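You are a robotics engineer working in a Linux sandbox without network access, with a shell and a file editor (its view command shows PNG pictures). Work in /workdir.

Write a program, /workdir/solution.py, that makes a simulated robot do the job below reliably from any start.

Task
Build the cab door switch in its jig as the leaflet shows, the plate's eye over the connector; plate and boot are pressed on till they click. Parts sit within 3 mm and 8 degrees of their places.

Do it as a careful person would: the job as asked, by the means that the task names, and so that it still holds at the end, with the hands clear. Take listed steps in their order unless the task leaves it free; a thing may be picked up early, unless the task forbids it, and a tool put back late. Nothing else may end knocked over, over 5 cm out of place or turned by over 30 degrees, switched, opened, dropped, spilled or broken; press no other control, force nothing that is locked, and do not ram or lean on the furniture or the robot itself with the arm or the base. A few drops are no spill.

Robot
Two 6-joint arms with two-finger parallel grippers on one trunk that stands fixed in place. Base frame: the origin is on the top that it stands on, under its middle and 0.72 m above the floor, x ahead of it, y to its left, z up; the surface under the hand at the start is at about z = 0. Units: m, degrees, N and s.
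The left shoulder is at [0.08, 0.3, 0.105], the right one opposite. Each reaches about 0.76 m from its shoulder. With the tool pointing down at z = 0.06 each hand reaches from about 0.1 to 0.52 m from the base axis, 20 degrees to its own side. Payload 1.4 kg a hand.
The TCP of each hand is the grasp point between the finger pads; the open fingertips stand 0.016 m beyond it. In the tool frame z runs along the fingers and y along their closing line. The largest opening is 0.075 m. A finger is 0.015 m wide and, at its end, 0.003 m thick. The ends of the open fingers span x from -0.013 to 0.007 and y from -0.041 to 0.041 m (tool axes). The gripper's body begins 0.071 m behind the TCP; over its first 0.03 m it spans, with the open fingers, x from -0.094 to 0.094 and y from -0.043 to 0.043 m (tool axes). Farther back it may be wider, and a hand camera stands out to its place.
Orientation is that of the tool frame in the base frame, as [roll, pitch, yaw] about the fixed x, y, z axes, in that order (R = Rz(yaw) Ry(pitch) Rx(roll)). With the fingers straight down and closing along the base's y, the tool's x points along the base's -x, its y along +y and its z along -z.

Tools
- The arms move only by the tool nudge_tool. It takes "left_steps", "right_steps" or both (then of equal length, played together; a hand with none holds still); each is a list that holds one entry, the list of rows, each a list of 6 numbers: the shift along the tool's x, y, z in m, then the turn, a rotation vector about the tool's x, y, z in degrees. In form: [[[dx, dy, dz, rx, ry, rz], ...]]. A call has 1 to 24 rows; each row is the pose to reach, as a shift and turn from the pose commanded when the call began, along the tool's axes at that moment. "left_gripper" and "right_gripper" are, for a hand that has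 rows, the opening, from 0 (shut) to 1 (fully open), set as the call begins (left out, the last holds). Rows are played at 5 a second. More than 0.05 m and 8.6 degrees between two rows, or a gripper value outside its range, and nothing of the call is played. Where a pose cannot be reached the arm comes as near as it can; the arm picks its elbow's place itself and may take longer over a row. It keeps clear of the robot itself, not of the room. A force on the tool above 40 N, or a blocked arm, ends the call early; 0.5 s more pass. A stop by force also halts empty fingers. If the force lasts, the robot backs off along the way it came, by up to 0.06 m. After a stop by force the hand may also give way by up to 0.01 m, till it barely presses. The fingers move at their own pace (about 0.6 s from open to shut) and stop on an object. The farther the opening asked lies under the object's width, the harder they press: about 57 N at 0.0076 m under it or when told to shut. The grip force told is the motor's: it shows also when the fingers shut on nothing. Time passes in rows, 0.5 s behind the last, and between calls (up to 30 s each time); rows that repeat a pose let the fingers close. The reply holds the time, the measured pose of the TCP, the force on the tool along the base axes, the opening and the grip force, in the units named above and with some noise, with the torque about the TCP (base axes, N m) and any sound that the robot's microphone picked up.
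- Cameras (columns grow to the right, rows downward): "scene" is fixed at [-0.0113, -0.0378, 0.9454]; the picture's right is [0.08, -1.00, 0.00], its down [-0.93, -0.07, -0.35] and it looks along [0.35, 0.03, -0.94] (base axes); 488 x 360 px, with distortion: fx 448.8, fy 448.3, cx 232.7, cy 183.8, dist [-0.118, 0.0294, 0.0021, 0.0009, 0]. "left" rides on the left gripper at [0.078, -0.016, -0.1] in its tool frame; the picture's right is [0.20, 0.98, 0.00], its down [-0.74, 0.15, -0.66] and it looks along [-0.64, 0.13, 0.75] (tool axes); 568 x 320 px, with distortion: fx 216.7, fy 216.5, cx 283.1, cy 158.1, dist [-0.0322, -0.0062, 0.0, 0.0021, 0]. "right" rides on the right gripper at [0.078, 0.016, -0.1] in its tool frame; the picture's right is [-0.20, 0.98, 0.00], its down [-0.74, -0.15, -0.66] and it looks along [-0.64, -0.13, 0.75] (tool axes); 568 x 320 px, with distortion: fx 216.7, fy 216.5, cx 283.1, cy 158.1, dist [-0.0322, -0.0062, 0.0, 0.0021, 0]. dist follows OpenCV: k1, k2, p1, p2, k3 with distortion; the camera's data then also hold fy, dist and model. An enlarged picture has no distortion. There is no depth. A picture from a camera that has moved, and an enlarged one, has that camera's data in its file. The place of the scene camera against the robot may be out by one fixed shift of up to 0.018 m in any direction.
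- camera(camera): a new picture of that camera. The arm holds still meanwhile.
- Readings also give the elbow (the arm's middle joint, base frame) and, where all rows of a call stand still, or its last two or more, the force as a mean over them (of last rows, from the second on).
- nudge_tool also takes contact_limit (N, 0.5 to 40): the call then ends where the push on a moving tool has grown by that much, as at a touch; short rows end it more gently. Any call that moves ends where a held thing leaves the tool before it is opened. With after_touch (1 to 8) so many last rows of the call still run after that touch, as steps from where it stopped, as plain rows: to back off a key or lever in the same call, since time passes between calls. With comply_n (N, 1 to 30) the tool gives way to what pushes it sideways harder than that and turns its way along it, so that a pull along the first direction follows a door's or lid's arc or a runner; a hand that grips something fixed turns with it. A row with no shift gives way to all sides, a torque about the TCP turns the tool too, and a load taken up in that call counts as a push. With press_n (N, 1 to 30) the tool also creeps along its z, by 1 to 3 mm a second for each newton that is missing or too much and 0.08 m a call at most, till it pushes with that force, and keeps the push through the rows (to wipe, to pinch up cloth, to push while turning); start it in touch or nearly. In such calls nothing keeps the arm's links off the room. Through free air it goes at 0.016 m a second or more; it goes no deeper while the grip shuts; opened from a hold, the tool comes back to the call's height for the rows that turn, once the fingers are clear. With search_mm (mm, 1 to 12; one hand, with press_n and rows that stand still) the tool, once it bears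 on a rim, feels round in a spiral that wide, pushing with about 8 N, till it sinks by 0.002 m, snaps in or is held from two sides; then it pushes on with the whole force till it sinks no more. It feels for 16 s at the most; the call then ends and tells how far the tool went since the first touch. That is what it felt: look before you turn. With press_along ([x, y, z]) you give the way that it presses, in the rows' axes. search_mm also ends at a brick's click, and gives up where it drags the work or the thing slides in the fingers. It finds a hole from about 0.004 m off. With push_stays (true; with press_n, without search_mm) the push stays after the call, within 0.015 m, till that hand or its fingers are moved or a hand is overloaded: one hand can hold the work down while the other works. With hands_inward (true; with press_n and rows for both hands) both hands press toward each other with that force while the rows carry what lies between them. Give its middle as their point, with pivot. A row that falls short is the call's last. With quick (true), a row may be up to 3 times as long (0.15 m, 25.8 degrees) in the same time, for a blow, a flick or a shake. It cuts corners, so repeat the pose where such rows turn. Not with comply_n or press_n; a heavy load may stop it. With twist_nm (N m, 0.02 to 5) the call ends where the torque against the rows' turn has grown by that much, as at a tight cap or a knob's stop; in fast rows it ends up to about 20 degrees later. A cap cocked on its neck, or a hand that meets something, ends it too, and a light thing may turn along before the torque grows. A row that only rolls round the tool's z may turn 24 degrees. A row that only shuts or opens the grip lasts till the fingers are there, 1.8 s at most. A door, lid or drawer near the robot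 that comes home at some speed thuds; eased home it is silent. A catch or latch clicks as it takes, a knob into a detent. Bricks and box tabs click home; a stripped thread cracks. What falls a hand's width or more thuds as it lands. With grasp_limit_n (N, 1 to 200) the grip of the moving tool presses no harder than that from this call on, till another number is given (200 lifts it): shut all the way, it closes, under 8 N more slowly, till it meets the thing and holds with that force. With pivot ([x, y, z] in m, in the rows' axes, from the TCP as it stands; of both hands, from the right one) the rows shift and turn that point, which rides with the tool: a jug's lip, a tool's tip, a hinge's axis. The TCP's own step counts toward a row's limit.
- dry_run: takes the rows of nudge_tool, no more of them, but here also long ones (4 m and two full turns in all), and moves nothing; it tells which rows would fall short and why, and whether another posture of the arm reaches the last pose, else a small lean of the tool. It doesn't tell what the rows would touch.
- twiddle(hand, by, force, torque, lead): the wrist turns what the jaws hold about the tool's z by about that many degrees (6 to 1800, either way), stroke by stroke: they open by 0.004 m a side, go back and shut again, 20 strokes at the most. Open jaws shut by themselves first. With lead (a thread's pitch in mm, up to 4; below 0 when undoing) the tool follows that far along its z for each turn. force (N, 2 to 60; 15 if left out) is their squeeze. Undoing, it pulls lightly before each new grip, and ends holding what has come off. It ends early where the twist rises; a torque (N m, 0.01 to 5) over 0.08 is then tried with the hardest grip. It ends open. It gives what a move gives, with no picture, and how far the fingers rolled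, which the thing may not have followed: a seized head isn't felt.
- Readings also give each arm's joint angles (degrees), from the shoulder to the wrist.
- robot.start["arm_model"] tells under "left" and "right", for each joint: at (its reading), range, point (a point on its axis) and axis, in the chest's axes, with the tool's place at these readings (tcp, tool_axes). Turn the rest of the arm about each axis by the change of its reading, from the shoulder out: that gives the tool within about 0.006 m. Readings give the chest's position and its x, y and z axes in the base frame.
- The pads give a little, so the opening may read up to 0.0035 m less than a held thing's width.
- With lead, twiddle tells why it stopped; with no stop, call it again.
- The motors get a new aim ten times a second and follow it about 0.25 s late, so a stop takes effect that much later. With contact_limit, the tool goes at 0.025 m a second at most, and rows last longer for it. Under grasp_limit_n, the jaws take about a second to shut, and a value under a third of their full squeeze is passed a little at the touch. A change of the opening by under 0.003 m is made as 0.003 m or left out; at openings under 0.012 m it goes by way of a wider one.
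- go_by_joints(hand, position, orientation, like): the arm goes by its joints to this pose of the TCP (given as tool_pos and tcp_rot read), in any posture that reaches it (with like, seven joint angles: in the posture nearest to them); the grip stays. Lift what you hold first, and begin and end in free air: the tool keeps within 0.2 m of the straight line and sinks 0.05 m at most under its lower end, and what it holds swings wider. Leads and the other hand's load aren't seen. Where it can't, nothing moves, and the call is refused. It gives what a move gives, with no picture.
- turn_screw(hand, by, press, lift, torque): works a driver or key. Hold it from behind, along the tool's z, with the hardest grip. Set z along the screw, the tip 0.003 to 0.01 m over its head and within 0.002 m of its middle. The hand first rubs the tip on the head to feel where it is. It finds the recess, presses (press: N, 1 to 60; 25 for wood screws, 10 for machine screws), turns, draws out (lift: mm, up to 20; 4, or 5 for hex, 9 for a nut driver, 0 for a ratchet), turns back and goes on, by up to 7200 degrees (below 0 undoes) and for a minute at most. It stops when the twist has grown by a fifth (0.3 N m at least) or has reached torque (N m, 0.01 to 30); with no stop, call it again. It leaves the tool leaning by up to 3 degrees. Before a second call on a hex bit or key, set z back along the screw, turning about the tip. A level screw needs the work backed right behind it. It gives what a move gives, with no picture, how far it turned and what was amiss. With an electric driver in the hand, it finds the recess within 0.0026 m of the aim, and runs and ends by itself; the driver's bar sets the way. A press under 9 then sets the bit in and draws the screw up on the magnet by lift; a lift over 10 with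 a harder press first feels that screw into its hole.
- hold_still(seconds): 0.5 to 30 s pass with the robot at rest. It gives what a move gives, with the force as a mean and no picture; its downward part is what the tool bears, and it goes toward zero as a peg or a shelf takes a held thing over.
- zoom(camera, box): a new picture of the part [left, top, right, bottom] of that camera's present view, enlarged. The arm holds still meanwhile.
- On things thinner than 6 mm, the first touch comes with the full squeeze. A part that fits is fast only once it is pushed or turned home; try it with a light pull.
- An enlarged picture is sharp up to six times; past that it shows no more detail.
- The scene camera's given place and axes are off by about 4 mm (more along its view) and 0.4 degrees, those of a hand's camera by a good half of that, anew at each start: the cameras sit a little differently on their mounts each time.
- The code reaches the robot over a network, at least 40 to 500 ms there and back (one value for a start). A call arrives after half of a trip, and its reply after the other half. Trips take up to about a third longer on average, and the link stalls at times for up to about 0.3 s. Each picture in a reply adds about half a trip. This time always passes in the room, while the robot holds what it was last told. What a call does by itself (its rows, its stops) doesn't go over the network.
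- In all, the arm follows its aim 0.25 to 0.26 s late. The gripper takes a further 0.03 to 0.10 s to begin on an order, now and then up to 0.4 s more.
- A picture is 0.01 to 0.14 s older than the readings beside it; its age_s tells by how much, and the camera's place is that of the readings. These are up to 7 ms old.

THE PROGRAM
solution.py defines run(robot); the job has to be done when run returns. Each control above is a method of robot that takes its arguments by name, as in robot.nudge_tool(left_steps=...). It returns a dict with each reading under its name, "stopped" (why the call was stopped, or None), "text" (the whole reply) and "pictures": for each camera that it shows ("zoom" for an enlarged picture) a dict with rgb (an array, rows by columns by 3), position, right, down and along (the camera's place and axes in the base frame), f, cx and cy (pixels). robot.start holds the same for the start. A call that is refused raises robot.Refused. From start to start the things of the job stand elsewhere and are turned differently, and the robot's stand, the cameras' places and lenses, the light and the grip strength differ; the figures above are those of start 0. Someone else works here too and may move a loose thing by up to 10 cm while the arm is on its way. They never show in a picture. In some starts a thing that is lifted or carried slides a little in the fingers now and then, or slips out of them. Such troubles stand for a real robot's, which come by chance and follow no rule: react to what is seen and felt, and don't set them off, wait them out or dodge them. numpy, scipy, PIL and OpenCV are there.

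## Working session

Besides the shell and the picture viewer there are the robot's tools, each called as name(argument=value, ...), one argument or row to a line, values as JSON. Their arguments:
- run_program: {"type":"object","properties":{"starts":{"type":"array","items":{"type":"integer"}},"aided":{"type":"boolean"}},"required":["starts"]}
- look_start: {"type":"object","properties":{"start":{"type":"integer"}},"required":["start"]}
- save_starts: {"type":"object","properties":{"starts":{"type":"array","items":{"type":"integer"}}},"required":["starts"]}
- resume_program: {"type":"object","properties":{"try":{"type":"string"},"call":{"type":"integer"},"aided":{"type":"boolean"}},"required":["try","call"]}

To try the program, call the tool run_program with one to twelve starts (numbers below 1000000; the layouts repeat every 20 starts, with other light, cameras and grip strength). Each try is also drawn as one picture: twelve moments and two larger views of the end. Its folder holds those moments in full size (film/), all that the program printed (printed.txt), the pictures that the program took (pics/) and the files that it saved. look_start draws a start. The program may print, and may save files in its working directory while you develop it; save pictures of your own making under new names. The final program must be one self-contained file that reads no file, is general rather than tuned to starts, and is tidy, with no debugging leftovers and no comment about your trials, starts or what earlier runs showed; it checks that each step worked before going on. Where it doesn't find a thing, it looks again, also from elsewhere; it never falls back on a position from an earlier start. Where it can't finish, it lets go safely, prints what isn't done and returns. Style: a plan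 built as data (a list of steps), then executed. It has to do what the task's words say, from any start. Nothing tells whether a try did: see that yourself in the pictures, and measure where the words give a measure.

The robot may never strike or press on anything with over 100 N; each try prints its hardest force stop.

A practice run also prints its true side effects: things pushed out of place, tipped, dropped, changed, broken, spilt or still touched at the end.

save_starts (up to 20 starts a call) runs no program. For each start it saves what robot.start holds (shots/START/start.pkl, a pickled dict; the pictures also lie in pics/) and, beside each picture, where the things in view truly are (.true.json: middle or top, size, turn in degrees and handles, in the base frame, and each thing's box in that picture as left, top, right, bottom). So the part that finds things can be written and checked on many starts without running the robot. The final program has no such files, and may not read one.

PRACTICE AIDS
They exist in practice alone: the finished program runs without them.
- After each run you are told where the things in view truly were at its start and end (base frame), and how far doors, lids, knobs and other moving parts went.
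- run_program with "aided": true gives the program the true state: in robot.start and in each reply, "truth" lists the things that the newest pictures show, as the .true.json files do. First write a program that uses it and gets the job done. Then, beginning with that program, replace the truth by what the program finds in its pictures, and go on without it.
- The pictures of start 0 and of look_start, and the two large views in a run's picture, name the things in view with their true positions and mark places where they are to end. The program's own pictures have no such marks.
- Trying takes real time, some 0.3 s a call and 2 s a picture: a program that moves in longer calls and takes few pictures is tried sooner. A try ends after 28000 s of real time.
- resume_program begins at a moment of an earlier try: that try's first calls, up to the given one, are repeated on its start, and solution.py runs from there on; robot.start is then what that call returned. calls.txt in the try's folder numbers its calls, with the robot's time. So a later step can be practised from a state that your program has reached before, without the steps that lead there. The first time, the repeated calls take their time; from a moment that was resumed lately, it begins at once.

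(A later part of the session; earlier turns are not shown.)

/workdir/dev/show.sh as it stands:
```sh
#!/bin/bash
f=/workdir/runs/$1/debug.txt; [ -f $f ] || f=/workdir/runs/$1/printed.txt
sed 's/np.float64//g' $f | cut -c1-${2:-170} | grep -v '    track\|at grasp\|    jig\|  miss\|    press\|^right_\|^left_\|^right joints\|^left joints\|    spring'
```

```bash
cd /workdir && cat src/g_bench.py src/i_plan.py
```

```text
# ---------------------------------------------------------------- the bench: where things are

STATIONS = [(side, 0.25, y, 90) for side in (1, -1) for y in (0.28, 0.17, 0.06)]
MORE_STATIONS = [(side, x, y, heading) for side in (1, -1)
                 for x, y, heading in ((0.22, 0.1, 45), (0.22, 0.22, 130), (0.2, 0.26, 20), (0.2, 0.04, 115))]
DETOURS = sorted((np.array([-back, 0, up]) for back in (0, 0.015, 0.03, 0.06) for up in np.arange(0, 0.08, 0.01)),
                 key=lambda shift: shift[2] - 1.5 * shift[0])
NUDGES = np.array(list(itertools.product(range(-3, 3), range(-2, 3), range(3)))) * 0.02
BULGES = [np.zeros(3)] + [turn(k * np.pi / 4 * Z) @ (size * X) for size in (0.04, 0.08, 0.13) for k in range(8)]
LEVELS = (0.01, 0.024, 0.048)
OFFSET_SPREAD = np.array([1.0, 0.9, 1.2, 3.0, 1.6, 2.8]) * DEG


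class Bench:
    """The two arms and what they have seen of the bench."""

    def __init__(self, robot):
        self.arms = [Arm(robot, "right"), Arm(robot, "left")]
        self.jig = None
        self.walls = [(TRUNK, np.eye(4))]
        self.boards = []
        self.loose = {}       # the loose parts' poses on the bench
        self.built = {}       # the fitted parts' poses in the jig
        self.pictures = []
        self.let_downs = []   # places where a close look did not show the part

    def other(self, arm):
        return self.arms[arm is self.arms[0]]

    # Keeping clear

    def fixtures(self, but=None):
        jig = [] if self.jig is None else [(JIG, self.jig)]
        return jig + self.boards + [(part.shape, self.jig @ T) for part, T in self.built.items() if part is not but]

    def things(self, but=None):
        return self.fixtures(but) + [(part.shape, T) for part, T in self.loose.items() if part is not but]

    def fixture_gap(self, points):
        return np.min([shape.gap_to(apply(inv(T), points)) for shape, T in self.fixtures()], axis=0)

    @staticmethod
    def gaps(tool, opening, things, load=NO_LOAD):
        """How far the hand, with the points of its load, stays from each thing."""
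        opening = round(opening / MM)
        points, back = apply(tool, np.vstack([hand_points(opening), load])), inv(tool)
        return np.array([min(shape.gap_to(apply(inv(T), points)).min(),
                             hand_shape(opening).gap_to(apply(back @ T, shape.corners)).min()) for shape, T in things])

    def effort(self, arm, tool, opening, but=None, others=None, margin=0.005):
        """Grows as a pose strains the arm or brings it near anything; the other arm is parked unless its balls are given."""
        joints = arm.joints_for(tool)
        if joints is None:
            return np.inf
        near = [(shape, T) for shape, T in self.things(but) if np.linalg.norm(T[:3, 3] - tool[:3, 3]) < 0.2]
        hand = apply(tool, hand_points(round(opening / MM)))
        shares = [*self.gaps(tool, opening, near) / margin, *self.gaps(tool, opening, self.walls) / 0.02,
                  hand[np.linalg.norm(hand - tool[:3, 3], axis=1) > 0.03, 2].min() / 0.005,
                  *arm.room(joints, opening, others or [self.other(arm).parked_balls]) / ROOM]
        mishaps = sum(np.abs(difference(tool, other) / STEP).max() < 14 for other in arm.mishaps)
        return arm.strain(joints) + 0.05 * joints[5] ** 2 + 4 * shortfall(shares) + mishaps

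    def vantage(self, arm, tools):
        """An easy pose from which to look: one of these, the first ones for choice, or one close by."""
        best = (np.inf, tools[0])
        options = [(12 * np.linalg.norm(shift) + 0.15 * k, shifted(tool, shift)) for k, tool in enumerate(tools) for shift in NUDGES]
        for extra, tool in sorted(options, key=first):
            if extra < best[0] - 0.15:
                best = min(best, (extra + self.effort(arm, tool, 0.075, margin=0.018), tool), key=first)
        return best[1]

    # Moving about

    def swerves(self, arm, poses, seeds, opening):
        """A straight way and ways bowed aside; those that should keep the robot clear of itself come first."""
        other = self.other(arm)
        balls, options = [other.balls(other.joints)], []
        for bulge in BULGES:
            way = [shifted(T, np.sin(a) * bulge) for T, a in zip(poses, np.linspace(0, np.pi, len(poses)))]
            rooms = np.array([arm.room(arm.nearest(T, joints), opening, balls) for T, joints in zip(way, seeds)])
            lack = shortfall((rooms - np.minimum(rooms[[0, -1]].min(axis=0) - ROOM, 0)) / ROOM)
            if not bulge.any() and lack < 0.1:
                yield way
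            else:
                lack += 0.3 * shortfall([self.gaps(T, opening, self.walls).min() / 0.02 for T in way[1::2]])
                options.append((lack + 3 * np.linalg.norm(bulge), way))
        yield from (way for _, way in sorted(options, key=first)[:8])

    def raised(self, poses, opening, load):
        """The poses of a way, moved so that the hand and its load stay above and off everything known."""
        floor = 0.04 if len(load) else 0.055 if self.loose else 0.105
        obstacles, detours = self.things() + self.walls, []
        for T in poses:
            lift = max(floor - apply(T, np.vstack([hand_points(round(opening / MM)), load]))[:, 2].min(), 0) * Z
            shifts = DETOURS if T[0, 3] > 0.18 else [shift for shift in DETOURS if shift[0] == 0]
            clear = (shift for shift in shifts if self.gaps(shifted(T, lift + shift), opening, obstacles, load).min() > 0.014)
            detours.append(np.abs(lift + next(clear, 0.03 * Z)))
        return [shifted(T, shift) for T, shift in zip(poses, maximum_filter1d(np.array(detours), 5, axis=0) * [-1, 1, 1])]

    def route(self, arm, goal, opening):
        """Joint angles on a safe way to the goal that the robot agrees to, or None."""
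        last, start, end = arm.nearest(goal), arm.tool[:3, 3], goal[:3, 3]
        count = int(max(np.linalg.norm(end - start) / 0.026, np.abs(last - arm.joints).max() / (6 * DEG))) + 2
        seeds = np.linspace(arm.joints, last, count)
        straight = [pose(place, arm.tool_at(joints)[:3, :3]) for place, joints in zip(np.linspace(start, end, count), seeds)]
        for way in self.swerves(arm, straight, seeds, opening):
            way = self.raised(way, opening, arm.load)
            path = arm.line(way[0], arm.joints) + [arm.nearest(T, joints) for T, joints in zip(way[1:], seeds[1:])]
            path += arm.line(goal, path[-1])[:-1] + [arm.nearest(goal, last)]
            objection = arm.objection(path)
            if objection is None:
                return path
            if "no clear posture" in objection:
                break
        return None

    def gets_to(self, arm, goal, opening=None):
        """Takes a hand to a pose; tells whether it got there."""
        arm.fix = arm.shift
        for _ in range(2):
            path = self.route(arm, goal, max(arm.opening, opening or 0))
            if path is None:
                break
            arm.land(path[-1], by=path[:-1], opening=opening)
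            if np.linalg.norm(difference(arm.tool, arm.tool_at(path[-1]))[:3]) < 0.02:
                return True
            if arm.reply["stopped"]:
                break
        arm.mishaps.append(goal)
        return False

    def travel(self, arm, goal, opening=None):
        if not self.gets_to(arm, goal, opening):
            raise Trouble(f"the {arm.side} hand was held up on its way")

    def go_and_look(self, arm, tools):
        """Takes a hand to an easy pose near one of these, the other hand being parked."""
        self.park(self.other(arm))
        if not any(self.gets_to(arm, self.vantage(arm, tools), 0.075) for _ in range(4)):
            raise Trouble(f"the {arm.side} hand finds no place to look from")

    def park(self, arm):
        arm.fix = arm.shift
        if np.abs(difference(arm.tool_at(arm.nearest(arm.parked)), arm.tool) / STEP).max() > 15:
            self.travel(arm, arm.parked)

    # The jig, and the arms' errors as it shows them

    def sight_jig(self, arm, joints, view):
        fit = fit_fixture(JIG, view, self.jig, 0.06)
        if fit.score > 0.6 and fit.seen > 150:
            arm.sightings.append((joints, inv(view.camera) @ fit.pose, fit.information))
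            self.calibrate()

    def calibrate(self):
        """Finds the jig's pose and the arms' errors that agree best with all sightings.

        The errors leave each hand's place at its starting posture nearly as it is read.
        """
        def unpack(x):
            errors = x[4:].reshape(2, 9)
            return pose(x[:3] * MM, turn(x[3] * DEG * Z)), errors[:, :6] * DEG, errors[:, 6:] * MM
        noise = np.diag((np.repeat([0.7, 0.3], 3) * STEP) ** 2)
        seen = [(k, arm, joints, arm.mount @ jig, np.linalg.cholesky(np.linalg.inv(noise + np.linalg.inv(information))).T)
                for k, arm in enumerate(self.arms) for joints, jig, information in arm.sightings]

        def misfit(x):
            place, offsets, shifts = unpack(x)
            errors = [weights @ difference(shifted(arm.forward(joints + offsets[k]) @ jig, shifts[k]), place)
                      for k, arm, joints, jig, weights in seen]
            at_home = [shifts[k] + (arm.forward(arm.zero + offsets[k]) - arm.home)[:3, 3] for k, arm in enumerate(self.arms)]
            return np.concatenate([*errors, *offsets / OFFSET_SPREAD, *np.divide(at_home, 2.5 * MM), x[2:3] / 0.3])
        start = np.r_[self.jig[:2, 3] / MM, 0, bearing(self.jig[:3, 0]) / DEG,
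                      *[np.r_[arm.offsets / DEG, arm.shift[:3, 3] / MM] for arm in self.arms]]
        self.jig, offsets, shifts = unpack(least_squares(misfit, start, loss="soft_l1", f_scale=2.0, max_nfev=12).x)
        for k, arm in enumerate(self.arms):
            arm.offsets = offsets[k]
            arm.shift = arm.fix = pose(shifts[k])

    # Looking over the bench

    def views(self, since=0):
        """The pictures of the bench, one by one, with their cameras placed as is now known."""
        for arm, joints, picture in self.pictures[since:]:
            tool = arm.shift @ arm.forward(joints + arm.offsets)
            view = View(picture, tool @ arm.mount)
            view.blockers = [(hand_shape(75), tool, 2 * MM)] + [(shape, T, 0) for shape, T in self.walls]
            view.blockers += [(part.shape, self.jig @ T, 2 * MM) for part, T in self.built.items()]
            yield view

    def sweep(self, side, x, y, heading):
        """Takes a hand to a station and pictures the band of bench before its fingers."""
        arm = self.arms[side > 0]
        self.park(self.other(arm))
        if not self.gets_to(arm, pose([x, y * side, 0.135], hand_axes(-side * heading * DEG)), 0.075):
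            return
        arm.knows_fingers = arm.knows_fingers or arm.find_own_fingers()
        height, width = arm.lens["rgb"].shape[:2]
        for left in (0.04, 0.46):
            view = arm.picture([left * width, 0, (left + 0.5) * width, 0.5 * height])
            self.pictures.append((arm, arm.joints, view.picture))

    def find_jig(self):
        for arm in self.arms:
            arm.glide(pose([0.24, *arm.tool[1:3, 3]], arm.tool[:3, :3]), 0.028)
        for stations in (STATIONS, MORE_STATIONS):
            for station in stations:
                self.sweep(*station)
            self.jig = find_fixture(JIG, self.views(), GREEN, 0.04, 0.1)
            if self.jig is not None:
                return
        raise Trouble("the jig is nowhere to be seen")

    def learn_arms(self):
        """Sights the jig from several sides with each hand, and then places the walls and the kit board."""
        for (arm, joints, _), view in zip(self.pictures, self.views()):
            if view.inside(view.project(self.jig[:3, 3]), 20):
                self.sight_jig(arm, joints, view)
        self.walls[1:] = find_leaflets(self.views(), self.jig)
        for arm in self.arms:
            for swing, height in ((50, 0.125), (-10, 0.085), (-75, 0.11)):
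                R = hand_axes(bearing(self.jig[:3, 3] - arm.base) - arm.sign * swing * DEG)
                self.go_and_look(arm, [pose(self.jig[:3, 3] + 0.02 * R[:, 0] + height * Z, R)])
                view = arm.look_at(apply(self.jig, JIG.corners), 0.025)
                self.pictures.append((arm, arm.joints, view.picture))
                self.sight_jig(arm, arm.joints, view)
        if min(len(arm.sightings) for arm in self.arms) < 2:
            raise Trouble("the jig could not be made out well enough")
        del self.walls[1:]
        self.walls += find_leaflets(self.views(), self.jig)
        board = find_fixture(BOARD, self.views(), SLATE, 0.06, 0.16)
        self.boards = [] if board is None else [(BOARD, board)]

    def spot(self, part, view, rests, cells):
        """What may be the part in these squares of bench, or on top of the things that stand in front of them."""
        cells, grid = np.reshape(cells, (-1, 3)), slides(0.6 * CELL)[::37]
        raised = [cell for level in LEVELS for cell in cells + (view.eye - cells) * level / view.eye[2]
                  if np.any((self.fixture_gap(cell + grid - 0.004 * Z) < 0) & (self.fixture_gap(cell + grid + 0.004 * Z) > 0))]
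        return self.weighed(part, detect(part, view, rests, cells) + detect(part, view, rests, raised))

    def weighed(self, part, rated):
        """The ratings, less for poses in which the part would hang in the air or lie inside something."""
        def soundness(T):
            points = apply(T, np.vstack([part.shape.inner, part.shape.corners]))
            gaps = self.fixture_gap(points)
            return (gaps > -0.0015).mean() * np.interp(min(gaps.min(), points[:, 2].min()), [0.005, 0.012], [1, 0.5])
        return [(value * soundness(T), T) for value, T in rated]

    def candidates(self, part, since=0):
        """What may be the part in the pictures, best first; odd ways of lying are tried when the usual one fails."""
        def doubted(rated):
            return [(value - 0.2 * sum(other is part and alike(part, T, place, 0.02, 180) for other, place in self.let_downs), T)
                    for value, T in self.weighed(part, rated)]
        found, best = [], []
        for rests in ([part.rests] if part is SPRING else [part.rests[:1], part.rests[1:]]):
            found += [hit for view in self.views(since) for hit in self.spot(part, view, rests, busy_cells(part, view))]
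            best = distinct(part, doubted(cross_check(part, self.views(since), found)), 2)
            if best and best[0][0] > SURE:
                break
        print('  candidates',part.name,[(round(float(v),2),(T[:3,3]/MM).round().tolist(),round(angle(T[:3,2],Z)/DEG)) for v,T in best])
        return best + [(0.0, None)]

    def bare_spots(self):
        """The places on the bench round which the newest pictures show nothing."""
        spots = np.array(list(itertools.product(np.arange(0.14, 0.37, 0.025), np.arange(-0.3, 0.31, 0.025), [0])))
        for shape, T in self.things() + self.walls:
            spots = spots[shape.gap_to(apply(inv(T), spots + 0.005 * Z)) > 0.05]
        disc = slides(0.045)[::17]
        disc, bare = disc[np.linalg.norm(disc, axis=1) < 0.045], np.zeros(len(spots), bool)
        for view in self.views():
            for k, spot in enumerate(spots):
                area = (spot + disc)[view.open_to(spot + disc)]
                if len(area) > 0.85 * len(disc):
                    bare[k] = pick_pixels(view.corners[:, :, None], view.project(area)).max() < 0.002
        return spots[bare]

    def find_parts(self):
        for part in PARTS:
            value, T = self.candidates(part)[0]
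            if value > LIKELY:
                self.loose[part] = T

    def search(self, part, near):
        """Looks over the bench afresh for a part, beginning near a place."""
        since = len(self.pictures)
        for stations in (STATIONS, MORE_STATIONS):
            for station in sorted(stations, key=lambda s: (s[0] * near[1] < 0, abs(s[0] * (s[2] + 0.03) - near[1]))):
                self.sweep(*station)
                value, T = self.candidates(part, len(self.pictures) - 2)[0]
                if value > SURE:
                    break
            else:
                value, T = self.candidates(part, since)[0]
            if value > LIKELY:
                self.loose[part] = T
                return
        raise Trouble(f"the {part.name} is nowhere to be seen")


# ---------------------------------------------------------------- the plan

PLAN = [
    ("find the jig", Job.find_jig),
    ("measure the arms against the jig", Job.learn_arms),
    ("find the parts", Job.find_parts),
    ("put the housing into the pocket", Job.install, HOUSING),
    ("put the spring into the bore", Job.install, SPRING),
    ("put the plunger on the spring", Job.install, PLUNGER),
    ("put the plate on, its eye over the connector", Job.install, PLATE),
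    ("press the plate till it clicks", Job.press_home, PLATE, 0.023, 0.002),
    ("put the boot on", Job.install, BOOT),
    ("press the boot till it clicks", Job.press_home, BOOT, 0.0, 0.022),
    ("take the hands away", Job.stand_clear),
]
ATTEMPTS = 10


def attempt(robot, action, *arguments):
    """Runs an action, and gives the trouble that ended it, if any."""
    try:
        action(*arguments)
    except (Trouble, robot.Refused) as trouble:
        print(f"  {trouble}")
        return trouble
    return None


def carry_out(robot, job, action, arguments):
    """Runs a step till it works, freeing the hands after each trouble; tells whether it worked."""
    for _ in range(ATTEMPTS):
        trouble = attempt(robot, action, job, *arguments)
        if trouble is None:
            return True
        for _ in range(3):
            trouble = trouble and attempt(robot, job.recover, trouble)
    return False


def run(robot):
    np.set_printoptions(suppress=True,linewidth=200)
    job = Job(robot)
    for index, (label, action, *arguments) in enumerate(PLAN):
        print(label, job.arms[0].reply["clock"], job.arms[1].reply["clock"])
        if not carry_out(robot, job, action, arguments):
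            attempt(robot, job.stand_clear)
            print("Not done: " + "; ".join(step[0] for step in PLAN[index:]) + ".")
            return
    print("The switch is built.")
```

```bash
cd /workdir && cat src/e_arm.py
```

```text
# ---------------------------------------------------------------- the arms

JOINTS = [0, 1, 3, 4, 5, 6]
APPROACH = np.array([1, 1, 1, -1, 1, 1])
RUN_UP = np.array([1.0, 1.8, 1.5, 1.5, 1.5, 1.5]) * DEG
EASE = (1, 1, 0.6, 0.3, 0.15, 0.05, 0)
DRAG = np.array([0.15, 0.57, 0.2, 0.2, 0.3, 0.25]) * DEG
STIFFNESS = np.array([80, 80, 80, 10, 10, 10])
TIP = 16 * MM
NO_LOAD = np.zeros((0, 3))
# Balls that fill the left arm: link (upper arm, forearm, wrist, hand), middle in its axes, and radius, in mm.
BALLS = np.array([
    (0, -21, -5, 15, 55), (0, 32, 4, 5, 59), (0, 98, 0, 0, 39), (0, 150, 0, 0, 38), (0, 200, 0, 0, 40), (0, 258, 0, 0, 48),
    (1, 44, -10, 30, 49), (1, 100, 2, 29, 31), (1, 146, 4, 21, 32), (1, 203, 0, 12, 39), (1, 255, -3, -3, 47),
    (2, 79, 3, 32, 34), (2, 107, 0, 23, 32),
    (3, -46, 0, -151, 32), (3, -93, -7, -96, 9), (3, -97, 46, -61, 1), (3, -88, -55, -71, 7), (3, -39, 37, -72, 4),
    (3, -42, -42, -83, 7), (3, 0, 36, -74, 6), (3, 6, -30, -69, 3), (3, 86, -17, -110, 9), (3, 26, -9, -115, 5),
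    (3, 3, 48, -22, 8), (3, -4, -39, -29, 18), (3, -11, 0, -4, 9)])
LINKS, RADII = BALLS[:, 0], BALLS[:, 4] * MM
FOOT = np.array([86, 208, 48]) * MM    # the inner front top corner of the box round the left arm's foot
ROOM = 16 * MM                         # the robot does not come nearer than this to itself


class Trouble(Exception):
    """Something did not go as planned."""


class Slip(Trouble):
    """A part has left the fingers near a place."""

    def __init__(self, part, place):
        super().__init__(f"the {part.name} has slipped out of the fingers")
        self.place = place


def shortfall(shares):
    """Grows as any of the shares falls below one."""
    return np.square(np.maximum(1 - np.asarray(shares), 0)).sum()


def camera_pose(picture):
    u, _, v = np.linalg.svd(np.c_[picture["right"], picture["down"], picture["along"]])
    return pose(picture["position"], u @ v)


class Arm:
    """One arm. Joint vectors are in the motors' readings; poses are true ones, as far as known.

    offsets and shift are the errors of the readings, and fix is the shift as a recent look at the
    jig has put it right. aim is what the motors were last told, and drag the part of it that friction takes up.
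    part is what the hand holds, hold its pose in the tool frame and span the opening at which it
    was taken. heard_click stays set from a click till it is cleared.
    """

    def __init__(self, robot, side):
        self.robot, self.side = robot, side
        self.sign = 1 if side == "left" else -1
        start = robot.start
        model, chest = start["arm_model"][side], np.array(start["chest position"])
        self.axes = unit(np.array(model["axis"])[JOINTS])
        self.points = np.array(model["point"])[JOINTS] + chest
        self.zero = np.array(model["at"])[JOINTS] * DEG
        self.limits = np.array(model["range"])[JOINTS].T * DEG
        u, _, v = np.linalg.svd(np.array(model["tool_axes"]).T)
        self.home = pose(model["tcp"] + chest, u @ v)
        self.base = self.points[0] * [1, 1, 0]
        self.offsets = np.zeros(6)
        self.shift = self.fix = np.eye(4)
        self.take(start)
        self.aim, self.drag = self.joints, np.zeros(6)
        self.lens = start["pictures"][side]
        self.mount = inv(self.forward(self.joints)) @ camera_pose(self.lens)
        self.parked = pose([0.22, 0.335 * self.sign, 0.135], hand_axes(0))
        self.parked_balls = self.balls(self.nearest(self.parked))
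        self.mishaps = []     # tool poses at which something has gone wrong
        self.knows_fingers = False
        self.sightings = []
        self.part, self.hold, self.span = None, np.eye(4), 0.0
        self.heard_click = False

    @property
    def carried(self):
        return self.tool @ self.hold

    @property
    def load(self):
        """The corners of what the hand holds, in the tool frame."""
        return NO_LOAD if self.part is None else apply(self.hold, self.part.shape.corners)

    # Kinematics

    def chain(self, joints):
        """The tool's pose, and each joint's axis and place."""
        T, axes, points = np.eye(4), [], []
        for axis, point, swing in zip(self.axes, self.points, joints - self.zero):
            axes.append(T[:3, :3] @ axis)
            points.append(T[:3, :3] @ point + T[:3, 3])
            R = turn(axis * swing)
            T = T @ pose(point - R @ point, R)
        return T @ self.home, np.array(axes), np.array(points)

    def forward(self, joints):
        return self.chain(joints)[0]

    def jacobian(self, joints):
        T, axes, points = self.chain(joints)
        return np.c_[np.cross(axes, T[:3, 3] - points), axes].T

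    def balls(self, joints):
        T, axes, points = self.chain(joints)
        frames = [pose(points[k], axes_along(np.cross(points[k + 1] - points[k], axes[k]), axes[k])) for k in (1, 2, 3)] + [T]
        return np.vstack([apply(frame, BALLS[LINKS == k, 1:4] * [MM, self.sign * MM, MM]) for k, frame in enumerate(frames)])

    def room(self, joints, opening, others):
        """How far the arm stays from itself, from the camera post and the feet, and from each set of other balls."""
        balls, hand = self.balls(joints), apply(self.forward(joints), hand_points(round(opening / MM)))
        own, *across = (cdist(balls, centres) - RADII - RADII[:, None] for centres in (balls, *others))
        post = np.hypot(balls[:, 0] - 0.049 + 0.46 * balls[:, 2], balls[:, 1]) - 0.027 - RADII
        feet = np.linalg.norm(np.maximum((np.abs(hand) - FOOT) * [1, -1, 1], 0), axis=1)
        return np.array([own[LINKS > 1][:, LINKS == 0].min(), post.min(), feet.min(), *(gaps.min() for gaps in across)])

    def nearest(self, tool, joints=None):
        """The joint angles that bring the tool nearest to a pose, its place counting most."""
        if joints is None:
            joints = self.zero.copy()
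            joints[0] += self.axes[0, 2] * bearing(apply(tool, [-0.045, 0, -0.13]) - self.base)
            joints[5] += self.axes[5, 2] * wrap(bearing(tool[:3, 1]) - bearing(self.forward(joints)[:3, 1]))
        goal, weights = inv(self.fix) @ tool, np.repeat([1, 0.1], 3)
        low, high = self.limits + [[DEG], [-DEG]]
        for _ in range(20):
            joints = np.clip(joints, low, high)
            J = self.jacobian(joints + self.offsets) * weights[:, None]
            miss = difference(goal, self.forward(joints + self.offsets)) * weights
            pull = J.T @ miss
            J = J * ~((joints <= low) & (pull < 0) | (joints >= high) & (pull > 0))
            step = np.linalg.solve(J.T @ J + (1e-6 + miss @ miss) * np.eye(6), J.T @ miss)
            if np.abs(step).max() < 1e-4:
                break
            joints = joints + step * min(1, 0.5 / np.abs(step).max())
        return np.clip(joints, low, high)

    def tool_at(self, joints):
        return self.fix @ self.forward(joints + self.offsets)

    @property
    def tool(self):
        return self.tool_at(self.joints)

    def joints_for(self, tool):
        """The joint angles for a tool pose, or None where it is out of reach."""
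        joints = self.nearest(tool)
        miss = difference(self.tool_at(joints), tool) / STEP
        return joints if np.abs(miss).max() < 0.3 else None

    def strain(self, joints):
        """Grows as joints near their ends, as the arm stretches and as the elbow swings out to the side."""
        room = np.minimum(joints - self.limits[0], self.limits[1] - joints) / (np.array([10, 10, 10, 4, 28, 10]) * DEG)
        elbow = self.chain(joints)[2][2]
        return shortfall([*room, joints[2] / (50 * DEG)]) + 4 * shortfall([(0.4 + elbow[1]) / 0.04])

    # Moving

    def take(self, reply):
        self.reply = reply
        read = pose(reply[self.side + "_tool_pos"],
                    Rotation.from_euler("xyz", reply[self.side + "_tcp_rot"], degrees=True).as_matrix())
        rough = np.array(reply[self.side + "_joint angles"])[JOINTS] * DEG
        J, miss = self.jacobian(rough) / STEP[:, None], difference(read, self.forward(rough)) / STEP
        self.joints = rough + np.linalg.solve(J.T @ J + np.eye(6) / DEG ** 2, J.T @ miss)
        self.opening = max(reply[self.side + "_opening"], 0)
        self.force = np.array(reply[self.side + "_contact_force"])

    def rows(self, aims):
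        """Joint aims as the robot takes them; a turn goes on past a half turn rather than jumping round."""
        back, rows = inv(self.forward(self.aim)), [np.zeros(6)]
        for aim in aims:
            row = difference(back @ self.forward(aim), np.eye(4)) / np.repeat([1, DEG], 3)
            if np.linalg.norm(row - rows[-1]) > 180:
                row[3:] -= 360 * unit(row[3:])
            rows.append(row)
        return {self.side + "_steps": [np.array(rows[1:]).tolist()]}

    def objection(self, path):
        """What the robot has against a path of joint angles, or None."""
        text = self.robot.dry_run(**self.rows(path[::-(len(path) // 25 + 1)][::-1]))["text"]
        if "fall short" in text: print('   dry',self.side,text[text.find('('):][:130])
        return text if "fall short" in text else None

    def play(self, aims, opening=None, **options):
        """Sends joint aims as rows, and tells whether all of them were played."""
        if opening is not None:
            options[self.side + "_gripper"] = float(np.clip(opening / 0.075, 0, 1))
        for start in range(0, len(aims), 24):
            chunk = aims[start:start + 24]
            reply = self.robot.nudge_tool(**self.rows(chunk), **options)
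            self.take(reply)
            said = reply["text"].lower()
            self.heard_click |= "snap" in said or "click" in said
            self.aim = chunk[-1]
            if reply["stopped"] or "short by" in said:
                print('   !!',self.side,reply["stopped"],said[said.find('row'):][:120] if 'short by' in said else '')
                self.aim, self.drag = self.joints, np.zeros(6)
                if "held thing left" in said:
                    self.lose_hold()
                return False
        return True

    def check_hold(self):
        if self.part is not None and self.opening < 0.55 * self.span:
            self.lose_hold()

    def lose_hold(self):
        part, self.part = self.part, None
        if part is not None:
            raise Slip(part, (self.tool @ self.hold)[:3, 3])

    def spaced(self, waypoints):
        """Joint aims through the waypoints, within the joints' ranges and no farther apart than a row may be."""
        aims, last = [], self.aim
        for goal in waypoints:
            goal = np.clip(goal, *(self.limits + [[0.3 * DEG], [-0.3 * DEG]]))
            steps = [self.jacobian(joints) @ (goal - last) for joints in (last, goal)]
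            length = max(max(np.linalg.norm(s[:3]) / 0.03, np.linalg.norm(s[3:]) / (7 * DEG)) for s in steps)
            aims += list(np.linspace(last, goal, int(length) + 2)[1:])
            last = goal
        return aims

    def line(self, goal, joints, stride=0.02):
        """Joint angles along a straight line from where the joints put the tool."""
        start = self.tool_at(joints)
        step, path = difference(goal, start), []
        count = int(max(np.linalg.norm(step[:3]) / stride, np.linalg.norm(step[3:]) / (6 * DEG))) + 1
        for k in range(count):
            joints = self.nearest(moved(start, step * (k + 1) / count), joints)
            path.append(joints)
        return path

    def land(self, joints, which=np.ones(6), by=(), **options):
        """Runs the chosen joints up to their angles from the usual side, so that friction acts as foreseen."""
        goal = np.where(which, joints + APPROACH * DRAG, self.aim - self.drag)
        self.drag = which * APPROACH * DRAG
        if self.play(self.spaced([*by, *(goal - share * which * APPROACH * RUN_UP for share in EASE)]), **options):
            self.aim = self.aim - 0.4 * which * np.clip(joints - self.joints, -2 * DEG, 2 * DEG)
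        self.check_hold()

    def follow(self, path, **options):
        """Moves the joints along a short path from where they are, allowing for friction."""
        rest = self.aim - self.drag - self.joints
        self.drag = DRAG * np.clip((path[-1] - self.joints) / (0.15 * DEG), -1, 1)
        self.play(self.spaced([joints + rest + self.drag for joints in path]), **options)
        self.check_hold()

    def glide(self, goal, stride=0.006, **options):
        self.follow(self.line(goal, self.joints, stride), **options)

    def lowered(self, joints, height):
        """The joints with the shoulder alone turned till the held part is at a height."""
        joints = joints.copy()
        for _ in range(3):
            here, there = ((self.tool_at(joints + step * np.eye(6)[1]) @ self.hold)[2, 3] for step in (0, 0.01))
            joints[1] += 0.01 * (height - here) / (there - here)
        return joints

    def press(self, point, most, travel):
        """Pushes straight down on a point ever harder, till something clicks or gives way, and eases off again."""
        start, rest = self.tool, self.aim
        force = np.r_[-Z, np.cross(point - start[:3, 3], -Z)]
        give = self.jacobian(self.joints).T @ force / STIFFNESS
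        for push in np.arange(0, most, 4.0):
            if self.heard_click or start[2, 3] - self.tool[2, 3] > travel:
                break
            if not self.play(self.spaced([rest + (push + more) * give for more in (2, 4, 4)])):
                break
            print('    press',push+4,self.force,((self.tool[:3,3]-start[:3,3])/MM).round(1),self.heard_click)
        self.drag = np.zeros(6)
        self.play(self.spaced(np.linspace(self.aim, self.joints, 5)[1:]))

    def grip(self, opening, force=200):
        self.play([self.aim] * 2, opening, grasp_limit_n=force)

    # Seeing

    def blocker(self):
        return hand_shape(round(self.opening / MM)), self.tool, 0.8 * MM

    def picture(self, box):
        reply = self.robot.zoom(camera=self.side, box=[float(b) for b in box])
        view = View(reply["pictures"]["zoom"], self.tool @ self.mount)
        view.blockers = [self.blocker()]
        return view

    def look_at(self, points, margin=0.008):
        """An enlarged picture that holds the points."""
        p = apply(inv(self.tool @ self.mount), points)
        size = np.array(self.lens["rgb"].shape[1::-1], float)
        pixels = [self.lens["cx"], self.lens["cy"]] + self.lens["f"] * p[:, :2] / np.maximum(p[:, 2:], 0.03)
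        pad = self.lens["f"] * margin / max(p[:, 2].mean(), 0.03)
        low, high = np.clip([pixels.min(axis=0) - pad, pixels.max(axis=0) + pad], 0, size)
        half = size * np.clip(((high - low) / size).max(), 1 / 6, 1) / 2
        centre = np.clip((low + high) / 2, half, size - half)
        return self.picture([*(centre - half), *(centre + half)])

    def find_own_fingers(self):
        """Corrects the camera's mount by where the fingers show."""
        fingers = hand_shape(round(self.opening / MM))
        view = self.look_at(apply(self.tool, fingers.edges[fingers.edges[:, 0, 2] > -0.03, 0]))
        view.camera, view.blockers = self.mount, []
        spread = [3 * MM] * 3 + [0.15 * DEG] * 3
        fits = [fit_shape(fingers, [view], pose(x * X), spread, (6, 4, 2, 1, 0.6), np.eye(4)) for x in (-0.005, 0, 0.005)]
        best = max(fits, key=lambda fit: fit.score)
        if best.score > 0.5:
            self.mount = inv(best.pose) @ self.mount
        return best.score > 0.5
```

```bash
cd /workdir && cat src/d_parts.py; bash dev/show.sh 026_start187 150 | sed -n '/put the plate on/,$p' | head -90
```

```text
# ---------------------------------------------------------------- the jig, the parts and the hand

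def jig_shape():
    """Origin under the middle of the base, x towards the pocket's narrow end."""
    s = Shape(2.5)
    s.block((-60, 60), (-36.15, 36.15), (0, 9.8))
    for x, y in itertools.product((-51.35, 51.35), (-27.2, 27.2)):
        s.lathe([(4, 9.8), (4, 13.3)], x, y)
    outer, mouth = rectangle((-28.85, 34.05), (-24, 24)), rectangle((-20.95, 26.15), (-16, 16))
    for outline, z in ((outer, 9.8), (outer, 25), (mouth, 25), (rectangle((-19.45, 24.65), (-14.5, 14.5)), 23.3)):
        s.loop(outline, z)
    for k in range(4):
        s.line((*outer[k], 9.8), (*outer[k], 25))
        s.solid([(*corner, z) for corner in (outer[k], outer[k - 1], mouth[k], mouth[k - 1]) for z in (9.8, 25)])
    for k in (-1, 1):
        s.line((24.65, k * 9.7, 22.7), (10.1, k * 9.7, 22.7), (10.1, k * 14.5, 22.7))
    return s


def housing_shape():
    """Origin under the bore, x towards the connector."""
    s = Shape()
    s.block((-13.85, 13.85), (-13.85, 13.85), (0, 35.8))
    s.block((13.85, 29.7), (-8.9, 8.9), (0.2, 18.3))
    s.ring(9.55, 35.8)
    s.ring(8.3, 34.4)
    s.line(*[(29.7, y, z) for y, z in ((-7.3, 1.8), (7.3, 1.8), (7.3, 16.7), (-7.3, 16.7), (-7.3, 1.8))])
    return s


def spring_shape():
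    s = Shape(1.0)
    s.lathe([(6.8, 0.5), (6.8, 24.6)])
    return s


def plunger_shape():
    s = Shape(1.0)
    s.lathe([(4.2, 0), (4.2, 6.5)])
    s.lathe([(8.1, 6.5), (8.1, 10.1)])
    s.lathe([(6, 10.1), (6, 28.3), (5.6, 29.6), (4.7, 30.6), (3.4, 31)])
    return s


def plate_shape():
    """Origin on the underside in the middle of the collar, x towards the eye."""
    s = Shape(1.3)
    for radius, z, x in ((3.1, 0, 42.3), (3.1, 2, 42.3), (6.55, 0, 0), (6.55, 7.1, 0)):
        s.ring(radius, z, x)
    s.marks = len(s.edges)
    nose = [(42.3 + 11.15 * np.cos(a), 11.15 * np.sin(a)) for a in np.linspace(-78, 78, 9) * DEG]
    body = [nose[-1], (14, 16.65), (-17.1, 16.65), (-17.1, -16.65), (14, -16.65), nose[0]]
    s.solid([(x, y, z) for x, y in body + nose for z in (0, 2)])
    for z in (0, 2):
        s.line(*[(x, y, z) for x, y in body])
        s.ring(11.15, z, 42.3, arc=(-78, 78))
    s.lathe([(9, 2), (9, 5.5), (7.6, 7.1)])
    for k in (-1, 1):
        s.line(*[(x, k * 17.05, z) for x, z in ((-9, 0), (-9, -9.4), (9, -9.4), (9, 0))])
        s.block((-9, 9), (k * 15.5, k * 17.05), (-9.4, 0), edges=False)
    return s


def boot_shape():
    s = Shape(1.0)
    s.lathe([(12.9, 0), (12.9, 8), (12.2, 11.2), (10, 14.8)])
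    s.lathe([(10, 14.8), (10.5, 15.8), (7.4, 21.6), (6, 22)])
    return s


def board_shape():
    """The black kit board, which parts may lean or stand on."""
    s = Shape(2.5)
    s.block((-55, 55), (-30, 30), (0, 10))
    s.block((-47, 7), (-9, 9), (10, 22))
    s.lathe([(4, 10), (4, 20)], 36, -14)
    return s


def leaflet_shape(length):
    """A leaning sheet with its foot along the y axis."""
    s = Shape()
    s.solid([(x, y, z) for y in (-length / 2, length / 2) for x, z in ((0, -20), (0, 0), (130, 265), (190, -20))])
    return s


def trunk_shape():
    """The camera post, the arms' feet and the bounds of the work to either side, in the base frame."""
    s = Shape()
    s.block((-300, 900), (-900, -435), (0, 900), edges=False)
    s.block((-300, 900), (480, 900), (0, 900), edges=False)
    s.post([(58, 0), (58, 35), (42, 70)])
    s.solid([(x + dx, y, z) for x, z in ((5, 70), (-230, 600)) for dx, y in rectangle((-28, 28), (-24, 24))])
    for y in (-300, 300):
        s.block((20, 100), (y - 95, y + 95), (0, 6), edges=False)
        s.post([(45, 0), (45, 120)], 70, y)
    return s


@lru_cache(maxsize=None)
def hand_shape(opening):
    """The hand in the tool frame, with the fingers this many mm apart."""
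    s = Shape()
    for k in (-1, 1):
        def at(*corners):
            return [(x, k * (opening / 2 + 0.2 + y), z) for x, y, z in corners]
        s.line(*at((5.6, 2.75, 15), (5.95, 7.3, -11.5), (5.8, 23.5, -50)))
        s.line(*at((5.6, 0.2, 15.7), (5.6, 2.2, 15.7)))
        knee = [(5.8, 0, -11.5), (5.8, 7.2, -11.5), (-41, 1.5, -11.5), (-41, 6, -11.5)]
        s.solid(at(*knee, (5.5, 0, 15.7), (5.5, 2.5, 15.7), (-5, 0, 15.7), (-5, 2.5, 15.7)))
        s.solid(at(*knee, *[(x, y, z) for x in (5.7, -95) for y in (3, 23.4) for z in (-53, -71)]))
    s.block((-95, 18), (-45, 45), (-101, -62), edges=False)
    s.block((-95, -10), (-32, 32), (-200, -101), edges=False)
    return s


@lru_cache(maxsize=None)
def hand_points(opening):
    """Points all over the hand, the camera and the wrist, in the tool frame."""
    fingers = [(x, k * (opening / 2 + y), z)
               for z, far, thick in ((16, -5, 3), (11, -12, 4), (6, -18, 5), (0, -26, 6), (-11, -41, 8), (-30, -65, 15), (-53, -95, 24))
               for x in np.linspace(6, far, 4) for y in (0, thick) for k in (-1, 1)]
    body = itertools.product((-95, -55, -20, 18), (-45, 0, 45), (-65, -101))
    camera = [(x, y, z) for x, z in ((95, -86), (111, -104), (80, -132), (62, -114)) for y in (-37, 37)]
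    wrist = itertools.product((-95, -10), (-32, 32), (-150, -200))
    return np.array([*fingers, *body, *camera, *wrist]) * MM


@dataclass
class Look:
    """The range of View.colours on a thing, how much of it shows them, and the least contrast of its corners."""
    low: tuple
    high: tuple
    share: float = 1.0
    contrast: float = 0.0

    def holds(self, colours):
        return np.all((colours >= self.low) & (colours <= self.high), axis=-1)


@dataclass(eq=False)
class Part:
    """Lengths are in m, heights in the part's own frame unless said otherwise."""
    name: str
    shape: Shape
    look: Look
    rests: list       # rotation vectors (degrees) to the ways it lies, the usual way first
    sides: tuple      # the directions in which the pads may close on it; none for a round part
    width: float      # between the pads
    grip: float       # height of the point that the pads take
    squeeze: float    # N
    mouth: float      # its height over the housing's bottom where it begins to enter
    release: float    # ... where it is let go
    spare: float      # how much higher than that it may be let go
    seat: float       # its height when it is home
    push: float = 0   # N with which it is pressed down before it is let go

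    @property
    def round(self):
        return not self.sides

    def seen_in(self, view, point):
        return view.filled(point) if self.look is WIRE else view

    def resting(self, rests):
        """All the poses in which it may lie in these ways on the bench, with its middle over the origin."""
        poses = []
        for rest in rests:
            R = turn(np.array(rest) * DEG)
            corners = (self.shape.corners - self.shape.middle) @ R.T
            count = 1 if self.round and abs(R[2, 2]) > 0.99 else int(np.abs(corners[:, :2]).max() / (0.75 * MM))
            for yaw in np.arange(count) * 2 * np.pi / count:
                poses.append(pose(-corners[:, 2].min() * Z, turn(yaw * Z) @ R) @ pose(-self.shape.middle))
        return poses


BROWN = Look((3.5, 0.38, -0.14, 0), (5.3, 1.4, 0.1, 1), 0.65, 0.004)
WIRE = Look((3.6, -0.9, -0.1, 0.016), (6, 0.4, 0.14, 1), 0.9, 0.003)
WHITE = Look((4.6, -0.2, -0.05, 0), (6, 0.38, 0.12, 0.045), 0.75, 0.0005)
STEEL = Look((4.2, -0.3, -0.06, 0), (6, 0.48, 0.14, 1), 0.55, 0.02)
BLACK = Look((0, -0.25, -0.08, 0), (4.5, 0.28, 0.08, 1), 0.7, 0.005)
SLATE = Look((3.3, -0.3, -0.07, 0), (4.8, 0.33, 0.07, 1))
GREEN = Look((0, -0.5, 0.13, 0), (6, 0.25, 1, 1))

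UPRIGHT = (0, 0, 0)
HOUSING = Part("housing", housing_shape(), BROWN, [UPRIGHT, (90, 0, 0), (-90, 0, 0), (0, -90, 0), (180, 0, 0)],
               (X, Y), width=0.028, grip=0.028, squeeze=35, mouth=0.013, release=0.0, spare=0.0, seat=0.0, push=4)
SPRING = Part("spring", spring_shape(), WIRE, [UPRIGHT, (0, 90, 0)],
              (), width=0.0136, grip=0.021, squeeze=15, mouth=0.036, release=0.022, spare=0.008, seat=0.006)
PLUNGER = Part("plunger", plunger_shape(), WHITE, [UPRIGHT, (0, 97, 0)],
               (), width=0.012, grip=0.024, squeeze=15, mouth=0.033, release=0.026, spare=0.002, seat=0.0245)
PLATE = Part("plate", plate_shape(), STEEL, [(0, 12, 0), (0, -12, 0), (0, 172, 0)],
             (Y,), width=0.034, grip=-0.002, squeeze=45, mouth=0.057, release=0.037, spare=0.0, seat=0.036, push=28)
BOOT = Part("boot", boot_shape(), BLACK, [UPRIGHT, (0, 104, 0)],
            (), width=0.026, grip=0.009, squeeze=5, mouth=0.057, release=0.041, spare=0.003, seat=0.038)
PARTS = [HOUSING, SPRING, PLUNGER, PLATE, BOOT]
JIG, BOARD, TRUNK = jig_shape(), board_shape(), trunk_shape()
POCKET = pose([-0.0054, 0, 0.012])
put the plate on, its eye over the connector 302.1 290.9
  examine plate [(0.78, [125.0, 221.0, 12.0], 14, -90), (0.57, [124.0, 221.0, 12.0], 166, -91)]
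  examine plate [(0.87, [126.0, 220.0, 12.0], 14, -90), (0.63, [126.0, 220.0, 12.0], 166, -91)]
grasp plate left 6.49 [135. 221.  31.] tilt 40 head -150
  the plate is no longer under the hand
  examine plate [(0.77, [124.0, 224.0, 10.0], 14, -90), (0.57, [124.0, 225.0, 16.0], 173, -90)]
  examine plate [(0.81, [124.0, 224.0, 10.0], 14, -90), (0.42, [124.0, 225.0, 16.0], 173, -90)]
grasp plate left 6.52 [125. 219.  31.] tilt 40 head 45
  draw out [58. 16.  0.] 0.20076431390980623
  examine plate [(0.77, [134.0, 223.0, 12.0], 14, -107), (0.36, [135.0, 224.0, 12.0], 9, -17)]
  examine plate [(0.85, [140.0, 222.0, 12.0], 14, -107), (0.64, [140.0, 221.0, 9.0], 171, -107)]
grasp plate left 6.47 [137. 217.  32.] tilt 40 head 30
  draw out [58. 16.  0.] 0.2006736773415947
  examine plate [(0.72, [136.0, 223.0, 8.0], 6, -113), (0.39, [138.0, 223.0, 11.0], 14, 66)]
  examine plate [(0.85, [143.0, 222.0, 12.0], 14, -114), (0.53, [138.0, 223.0, 11.0], 14, 66)]
grasp plate left 6.46 [143. 217.  33.] tilt 32 head 54
  draw out [52. 30.  0.] 0.24523594771477145
  examine plate [(0.66, [140.0, 223.0, 10.0], 1, -125), (0.31, [138.0, 223.0, 8.0], 171, -127)]
   dry left (row 8: the arm would meet the robot's body; short by 0.008 m and 0.0 degrees; no clear posture reaches the last pose from here; i
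  examine plate [(0.69, [146.0, 221.0, 9.0], 2, -125), (0.59, [146.0, 221.0, 12.0], 177, -125)]
grasp plate left 6.41 [152. 223.  32.] tilt 32 head -144
  draw out [60.  0.  0.] inf
  examine plate [(0.75, [138.0, 223.0, 10.0], 1, -131), (0.38, [139.0, 223.0, 9.0], 4, -42)]
  examine plate [(0.82, [140.0, 223.0, 9.0], 1, -131), (0.43, [139.0, 223.0, 9.0], 4, -42)]
grasp plate left 6.46 [147. 226.  27.] tilt 40 head -120
  the plate is no longer under the hand
  examine plate [(0.68, [138.0, 224.0, 11.0], 1, -131)]
   dry right (row 6: the arm would meet the robot's body; short by 0.004 m and 0.0 degrees; no clear posture reaches the last pose from here; i
   !! right None row 12 (row 12: the arm would meet the robot's body; short by 0.004 m and 1.0 degrees)
  examine plate [(0.69, [138.0, 224.0, 11.0], 1, -131)]
grasp plate right 6.29 [140. 216.  30.] tilt 40 head -240
   dry right (row 4: the arm would meet the robot's body; short by 0.008 m and 0.0 degrees; no clear posture reaches the last pose from here)
  the right hand was held up on its way
  examine plate [(0.75, [140.0, 224.0, 9.0], 1, -131), (0.53, [141.0, 224.0, 14.0], 172, -132)]
  examine plate [(0.79, [140.0, 224.0, 8.0], 1, -131), (0.5, [140.0, 223.0, 9.0], 6, 50)]
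grasp plate left 6.47 [137. 216.  26.] tilt 40 head 30
   dry left (row 10: the arm would meet the robot's body; short by 0.01 m and 1.0 degrees; no clear posture reaches the last pose from here)
  the left hand was held up on its way
  examine plate [(0.77, [141.0, 222.0, 10.0], 2, -131), (0.59, [140.0, 222.0, 11.0], 177, -131)]
  examine plate [(0.8, [141.0, 222.0, 10.0], 2, -131), (0.57, [140.0, 222.0, 11.0], 177, -131)]
grasp plate left 6.48 [144. 225.  29.] tilt 40 head -135
  draw out [58. 16.  0.] 1.2428416054879032
  examine plate [(0.74, [190.0, 239.0, 11.0], 12, -152), (0.57, [190.0, 239.0, 12.0], 169, -152)]
  examine plate [(0.79, [192.0, 239.0, 11.0], 12, -152), (0.61, [190.0, 239.0, 12.0], 169, -152)]
grasp plate left 6.12 [186. 234.  32.] tilt 25 head 45
  draw out [ 58. -16.   0.] 1.4955714567488116
  examine plate [(0.74, [199.0, 229.0, 11.0], 11, -174), (0.37, [197.0, 229.0, 9.0], 7, -82)]
  examine plate [(0.73, [199.0, 229.0, 11.0], 11, -174), (0.58, [203.0, 228.0, 11.0], 170, -174)]
grasp plate left 6.05 [196. 227.  31.] tilt 25 head 15
  draw out [58. 16.  0.] 3.531649618731364
  examine plate [(0.32, [190.0, 227.0, 10.0], 3, 11), (0.0, [192.0, 226.0, 11.0], 14, -79)]
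  the plate is not where it was seen
  candidates plate [(0.46, [195.0, 229.0, 20.0], 169), (0.0, [192.0, 228.0, 14.0], 10)]
  candidates plate [(0.64, [191.0, 227.0, 9.0], 11)]
  examine plate [(0.73, [193.0, 229.0, 14.0], 12, -172), (0.41, [194.0, 226.0, 19.0], 170, -170)]
  examine plate [(0.8, [191.0, 230.0, 14.0], 12, -172), (0.51, [194.0, 226.0, 19.0], 170, -170)]
grasp plate right 6.05 [194. 221.  32.] tilt 40 head -240
  draw out [ 58. -16.   0.] 3.073425966748509
  examine plate [(0.71, [245.0, 207.0, 9.0], 1, 148), (0.53, [245.0, 208.0, 11.0], 178, 148)]
  examine plate [(0.75, [244.0, 207.0, 8.0], 1, 148), (0.48, [245.0, 208.0, 11.0], 178, 148)]
grasp plate left 6.02 [241. 211.  28.] tilt 25 head -60
  draw out [ 42. -42.   0.] 2.029590002173392
  examine plate [(0.82, [268.0, 186.0, 12.0], 12, 139), (0.53, [268.0, 186.0, 14.0], 168, 139)]
  examine plate [(0.87, [268.0, 186.0, 13.0], 12, 139), (0.63, [267.0, 186.0, 15.0], 166, 139)]
grasp plate right 3.44 [270. 184.  22.] tilt 12 head -41
  opening 33.0 45.7
set down plate 3.41 [297. 150.  11.] 0 12 from 12 pitch 12
  examine plate [(0.69, [298.0, 151.0, 10.0], 11, 1), (0.51, [300.0, 153.0, 8.0], 170, 0)]
  examine plate [(0.8, [296.0, 151.0, 10.0], 12, 1), (0.54, [300.0, 153.0, 8.0], 170, 0)]
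grasp plate left 1.07 [296. 151.  19.] tilt 1 head 1
  opening 33.3 45.6
  watch 0.7 [262. -87. 140.] 40
  fit plate 0.74 497 [(0.74), (0.74)] [ 0.2  0.5  0.3 -0.6  0.4  0.3]
  fit plate 0.71 497 [(0.71), (0.71)] [0.  0.3 0.2 0.2 0.3 0. ]
  dipped [-0.7  1.8 -5.1  1.2  0.8  0.1] [-0.5  0.6 -0.5]
  lowered [-0.   0.1  1.9 -0.   0.   0.1] [ 0.7 -0.4 -0.1]
  lowered [-0.4  0.   1.3  0.   0.  -0. ] [-0.7  0.6  2.1]
  fit plate 0.76 588 [(0.71), (0.76)] [ 0.2 -0.3  0.8  0.2  0.4 -0.1]
sits plate [ 0.2 -0.3  0.8  0.2  0.4 -0.1] True
press the plate till it clicks 1107.3 1129.1
put the boot on 1107.3 1129.1
  examine boot [(0.66, [89.0, -50.0, -1.0], 3, -4), (0.4, [82.0, -44.0, 12.0], 107, 141)]
  examine boot [(0.79, [88.0, -49.0, 2.0], 2, -8), (0.47, [79.0, -49.0, 12.0], 105, -178)]
grasp boot left 0.22 [ 88. -51.  22.] tilt 12 head -75
  opening 20.8 6.9
  watch 0.82 [ 235. -172.  174.] 40
  fit boot 0.47 144 [(0.47), (0.21)] [-0.6 -0.6  0.3  0.7  0.6 -0. ]
  fit boot 0.47 148 [(0.47), (0.21)] [-0.8  0.   0.6  0.8  1.2 -0. ]
  dipped [-2.   1.2 -5.4  1.8  2.6  0. ] [0.3 0.8 0.3]
  lowered [-1.  -0.3  3.1  0.  -0.  -0.1] [-0.3 -1.9  1. ]
```

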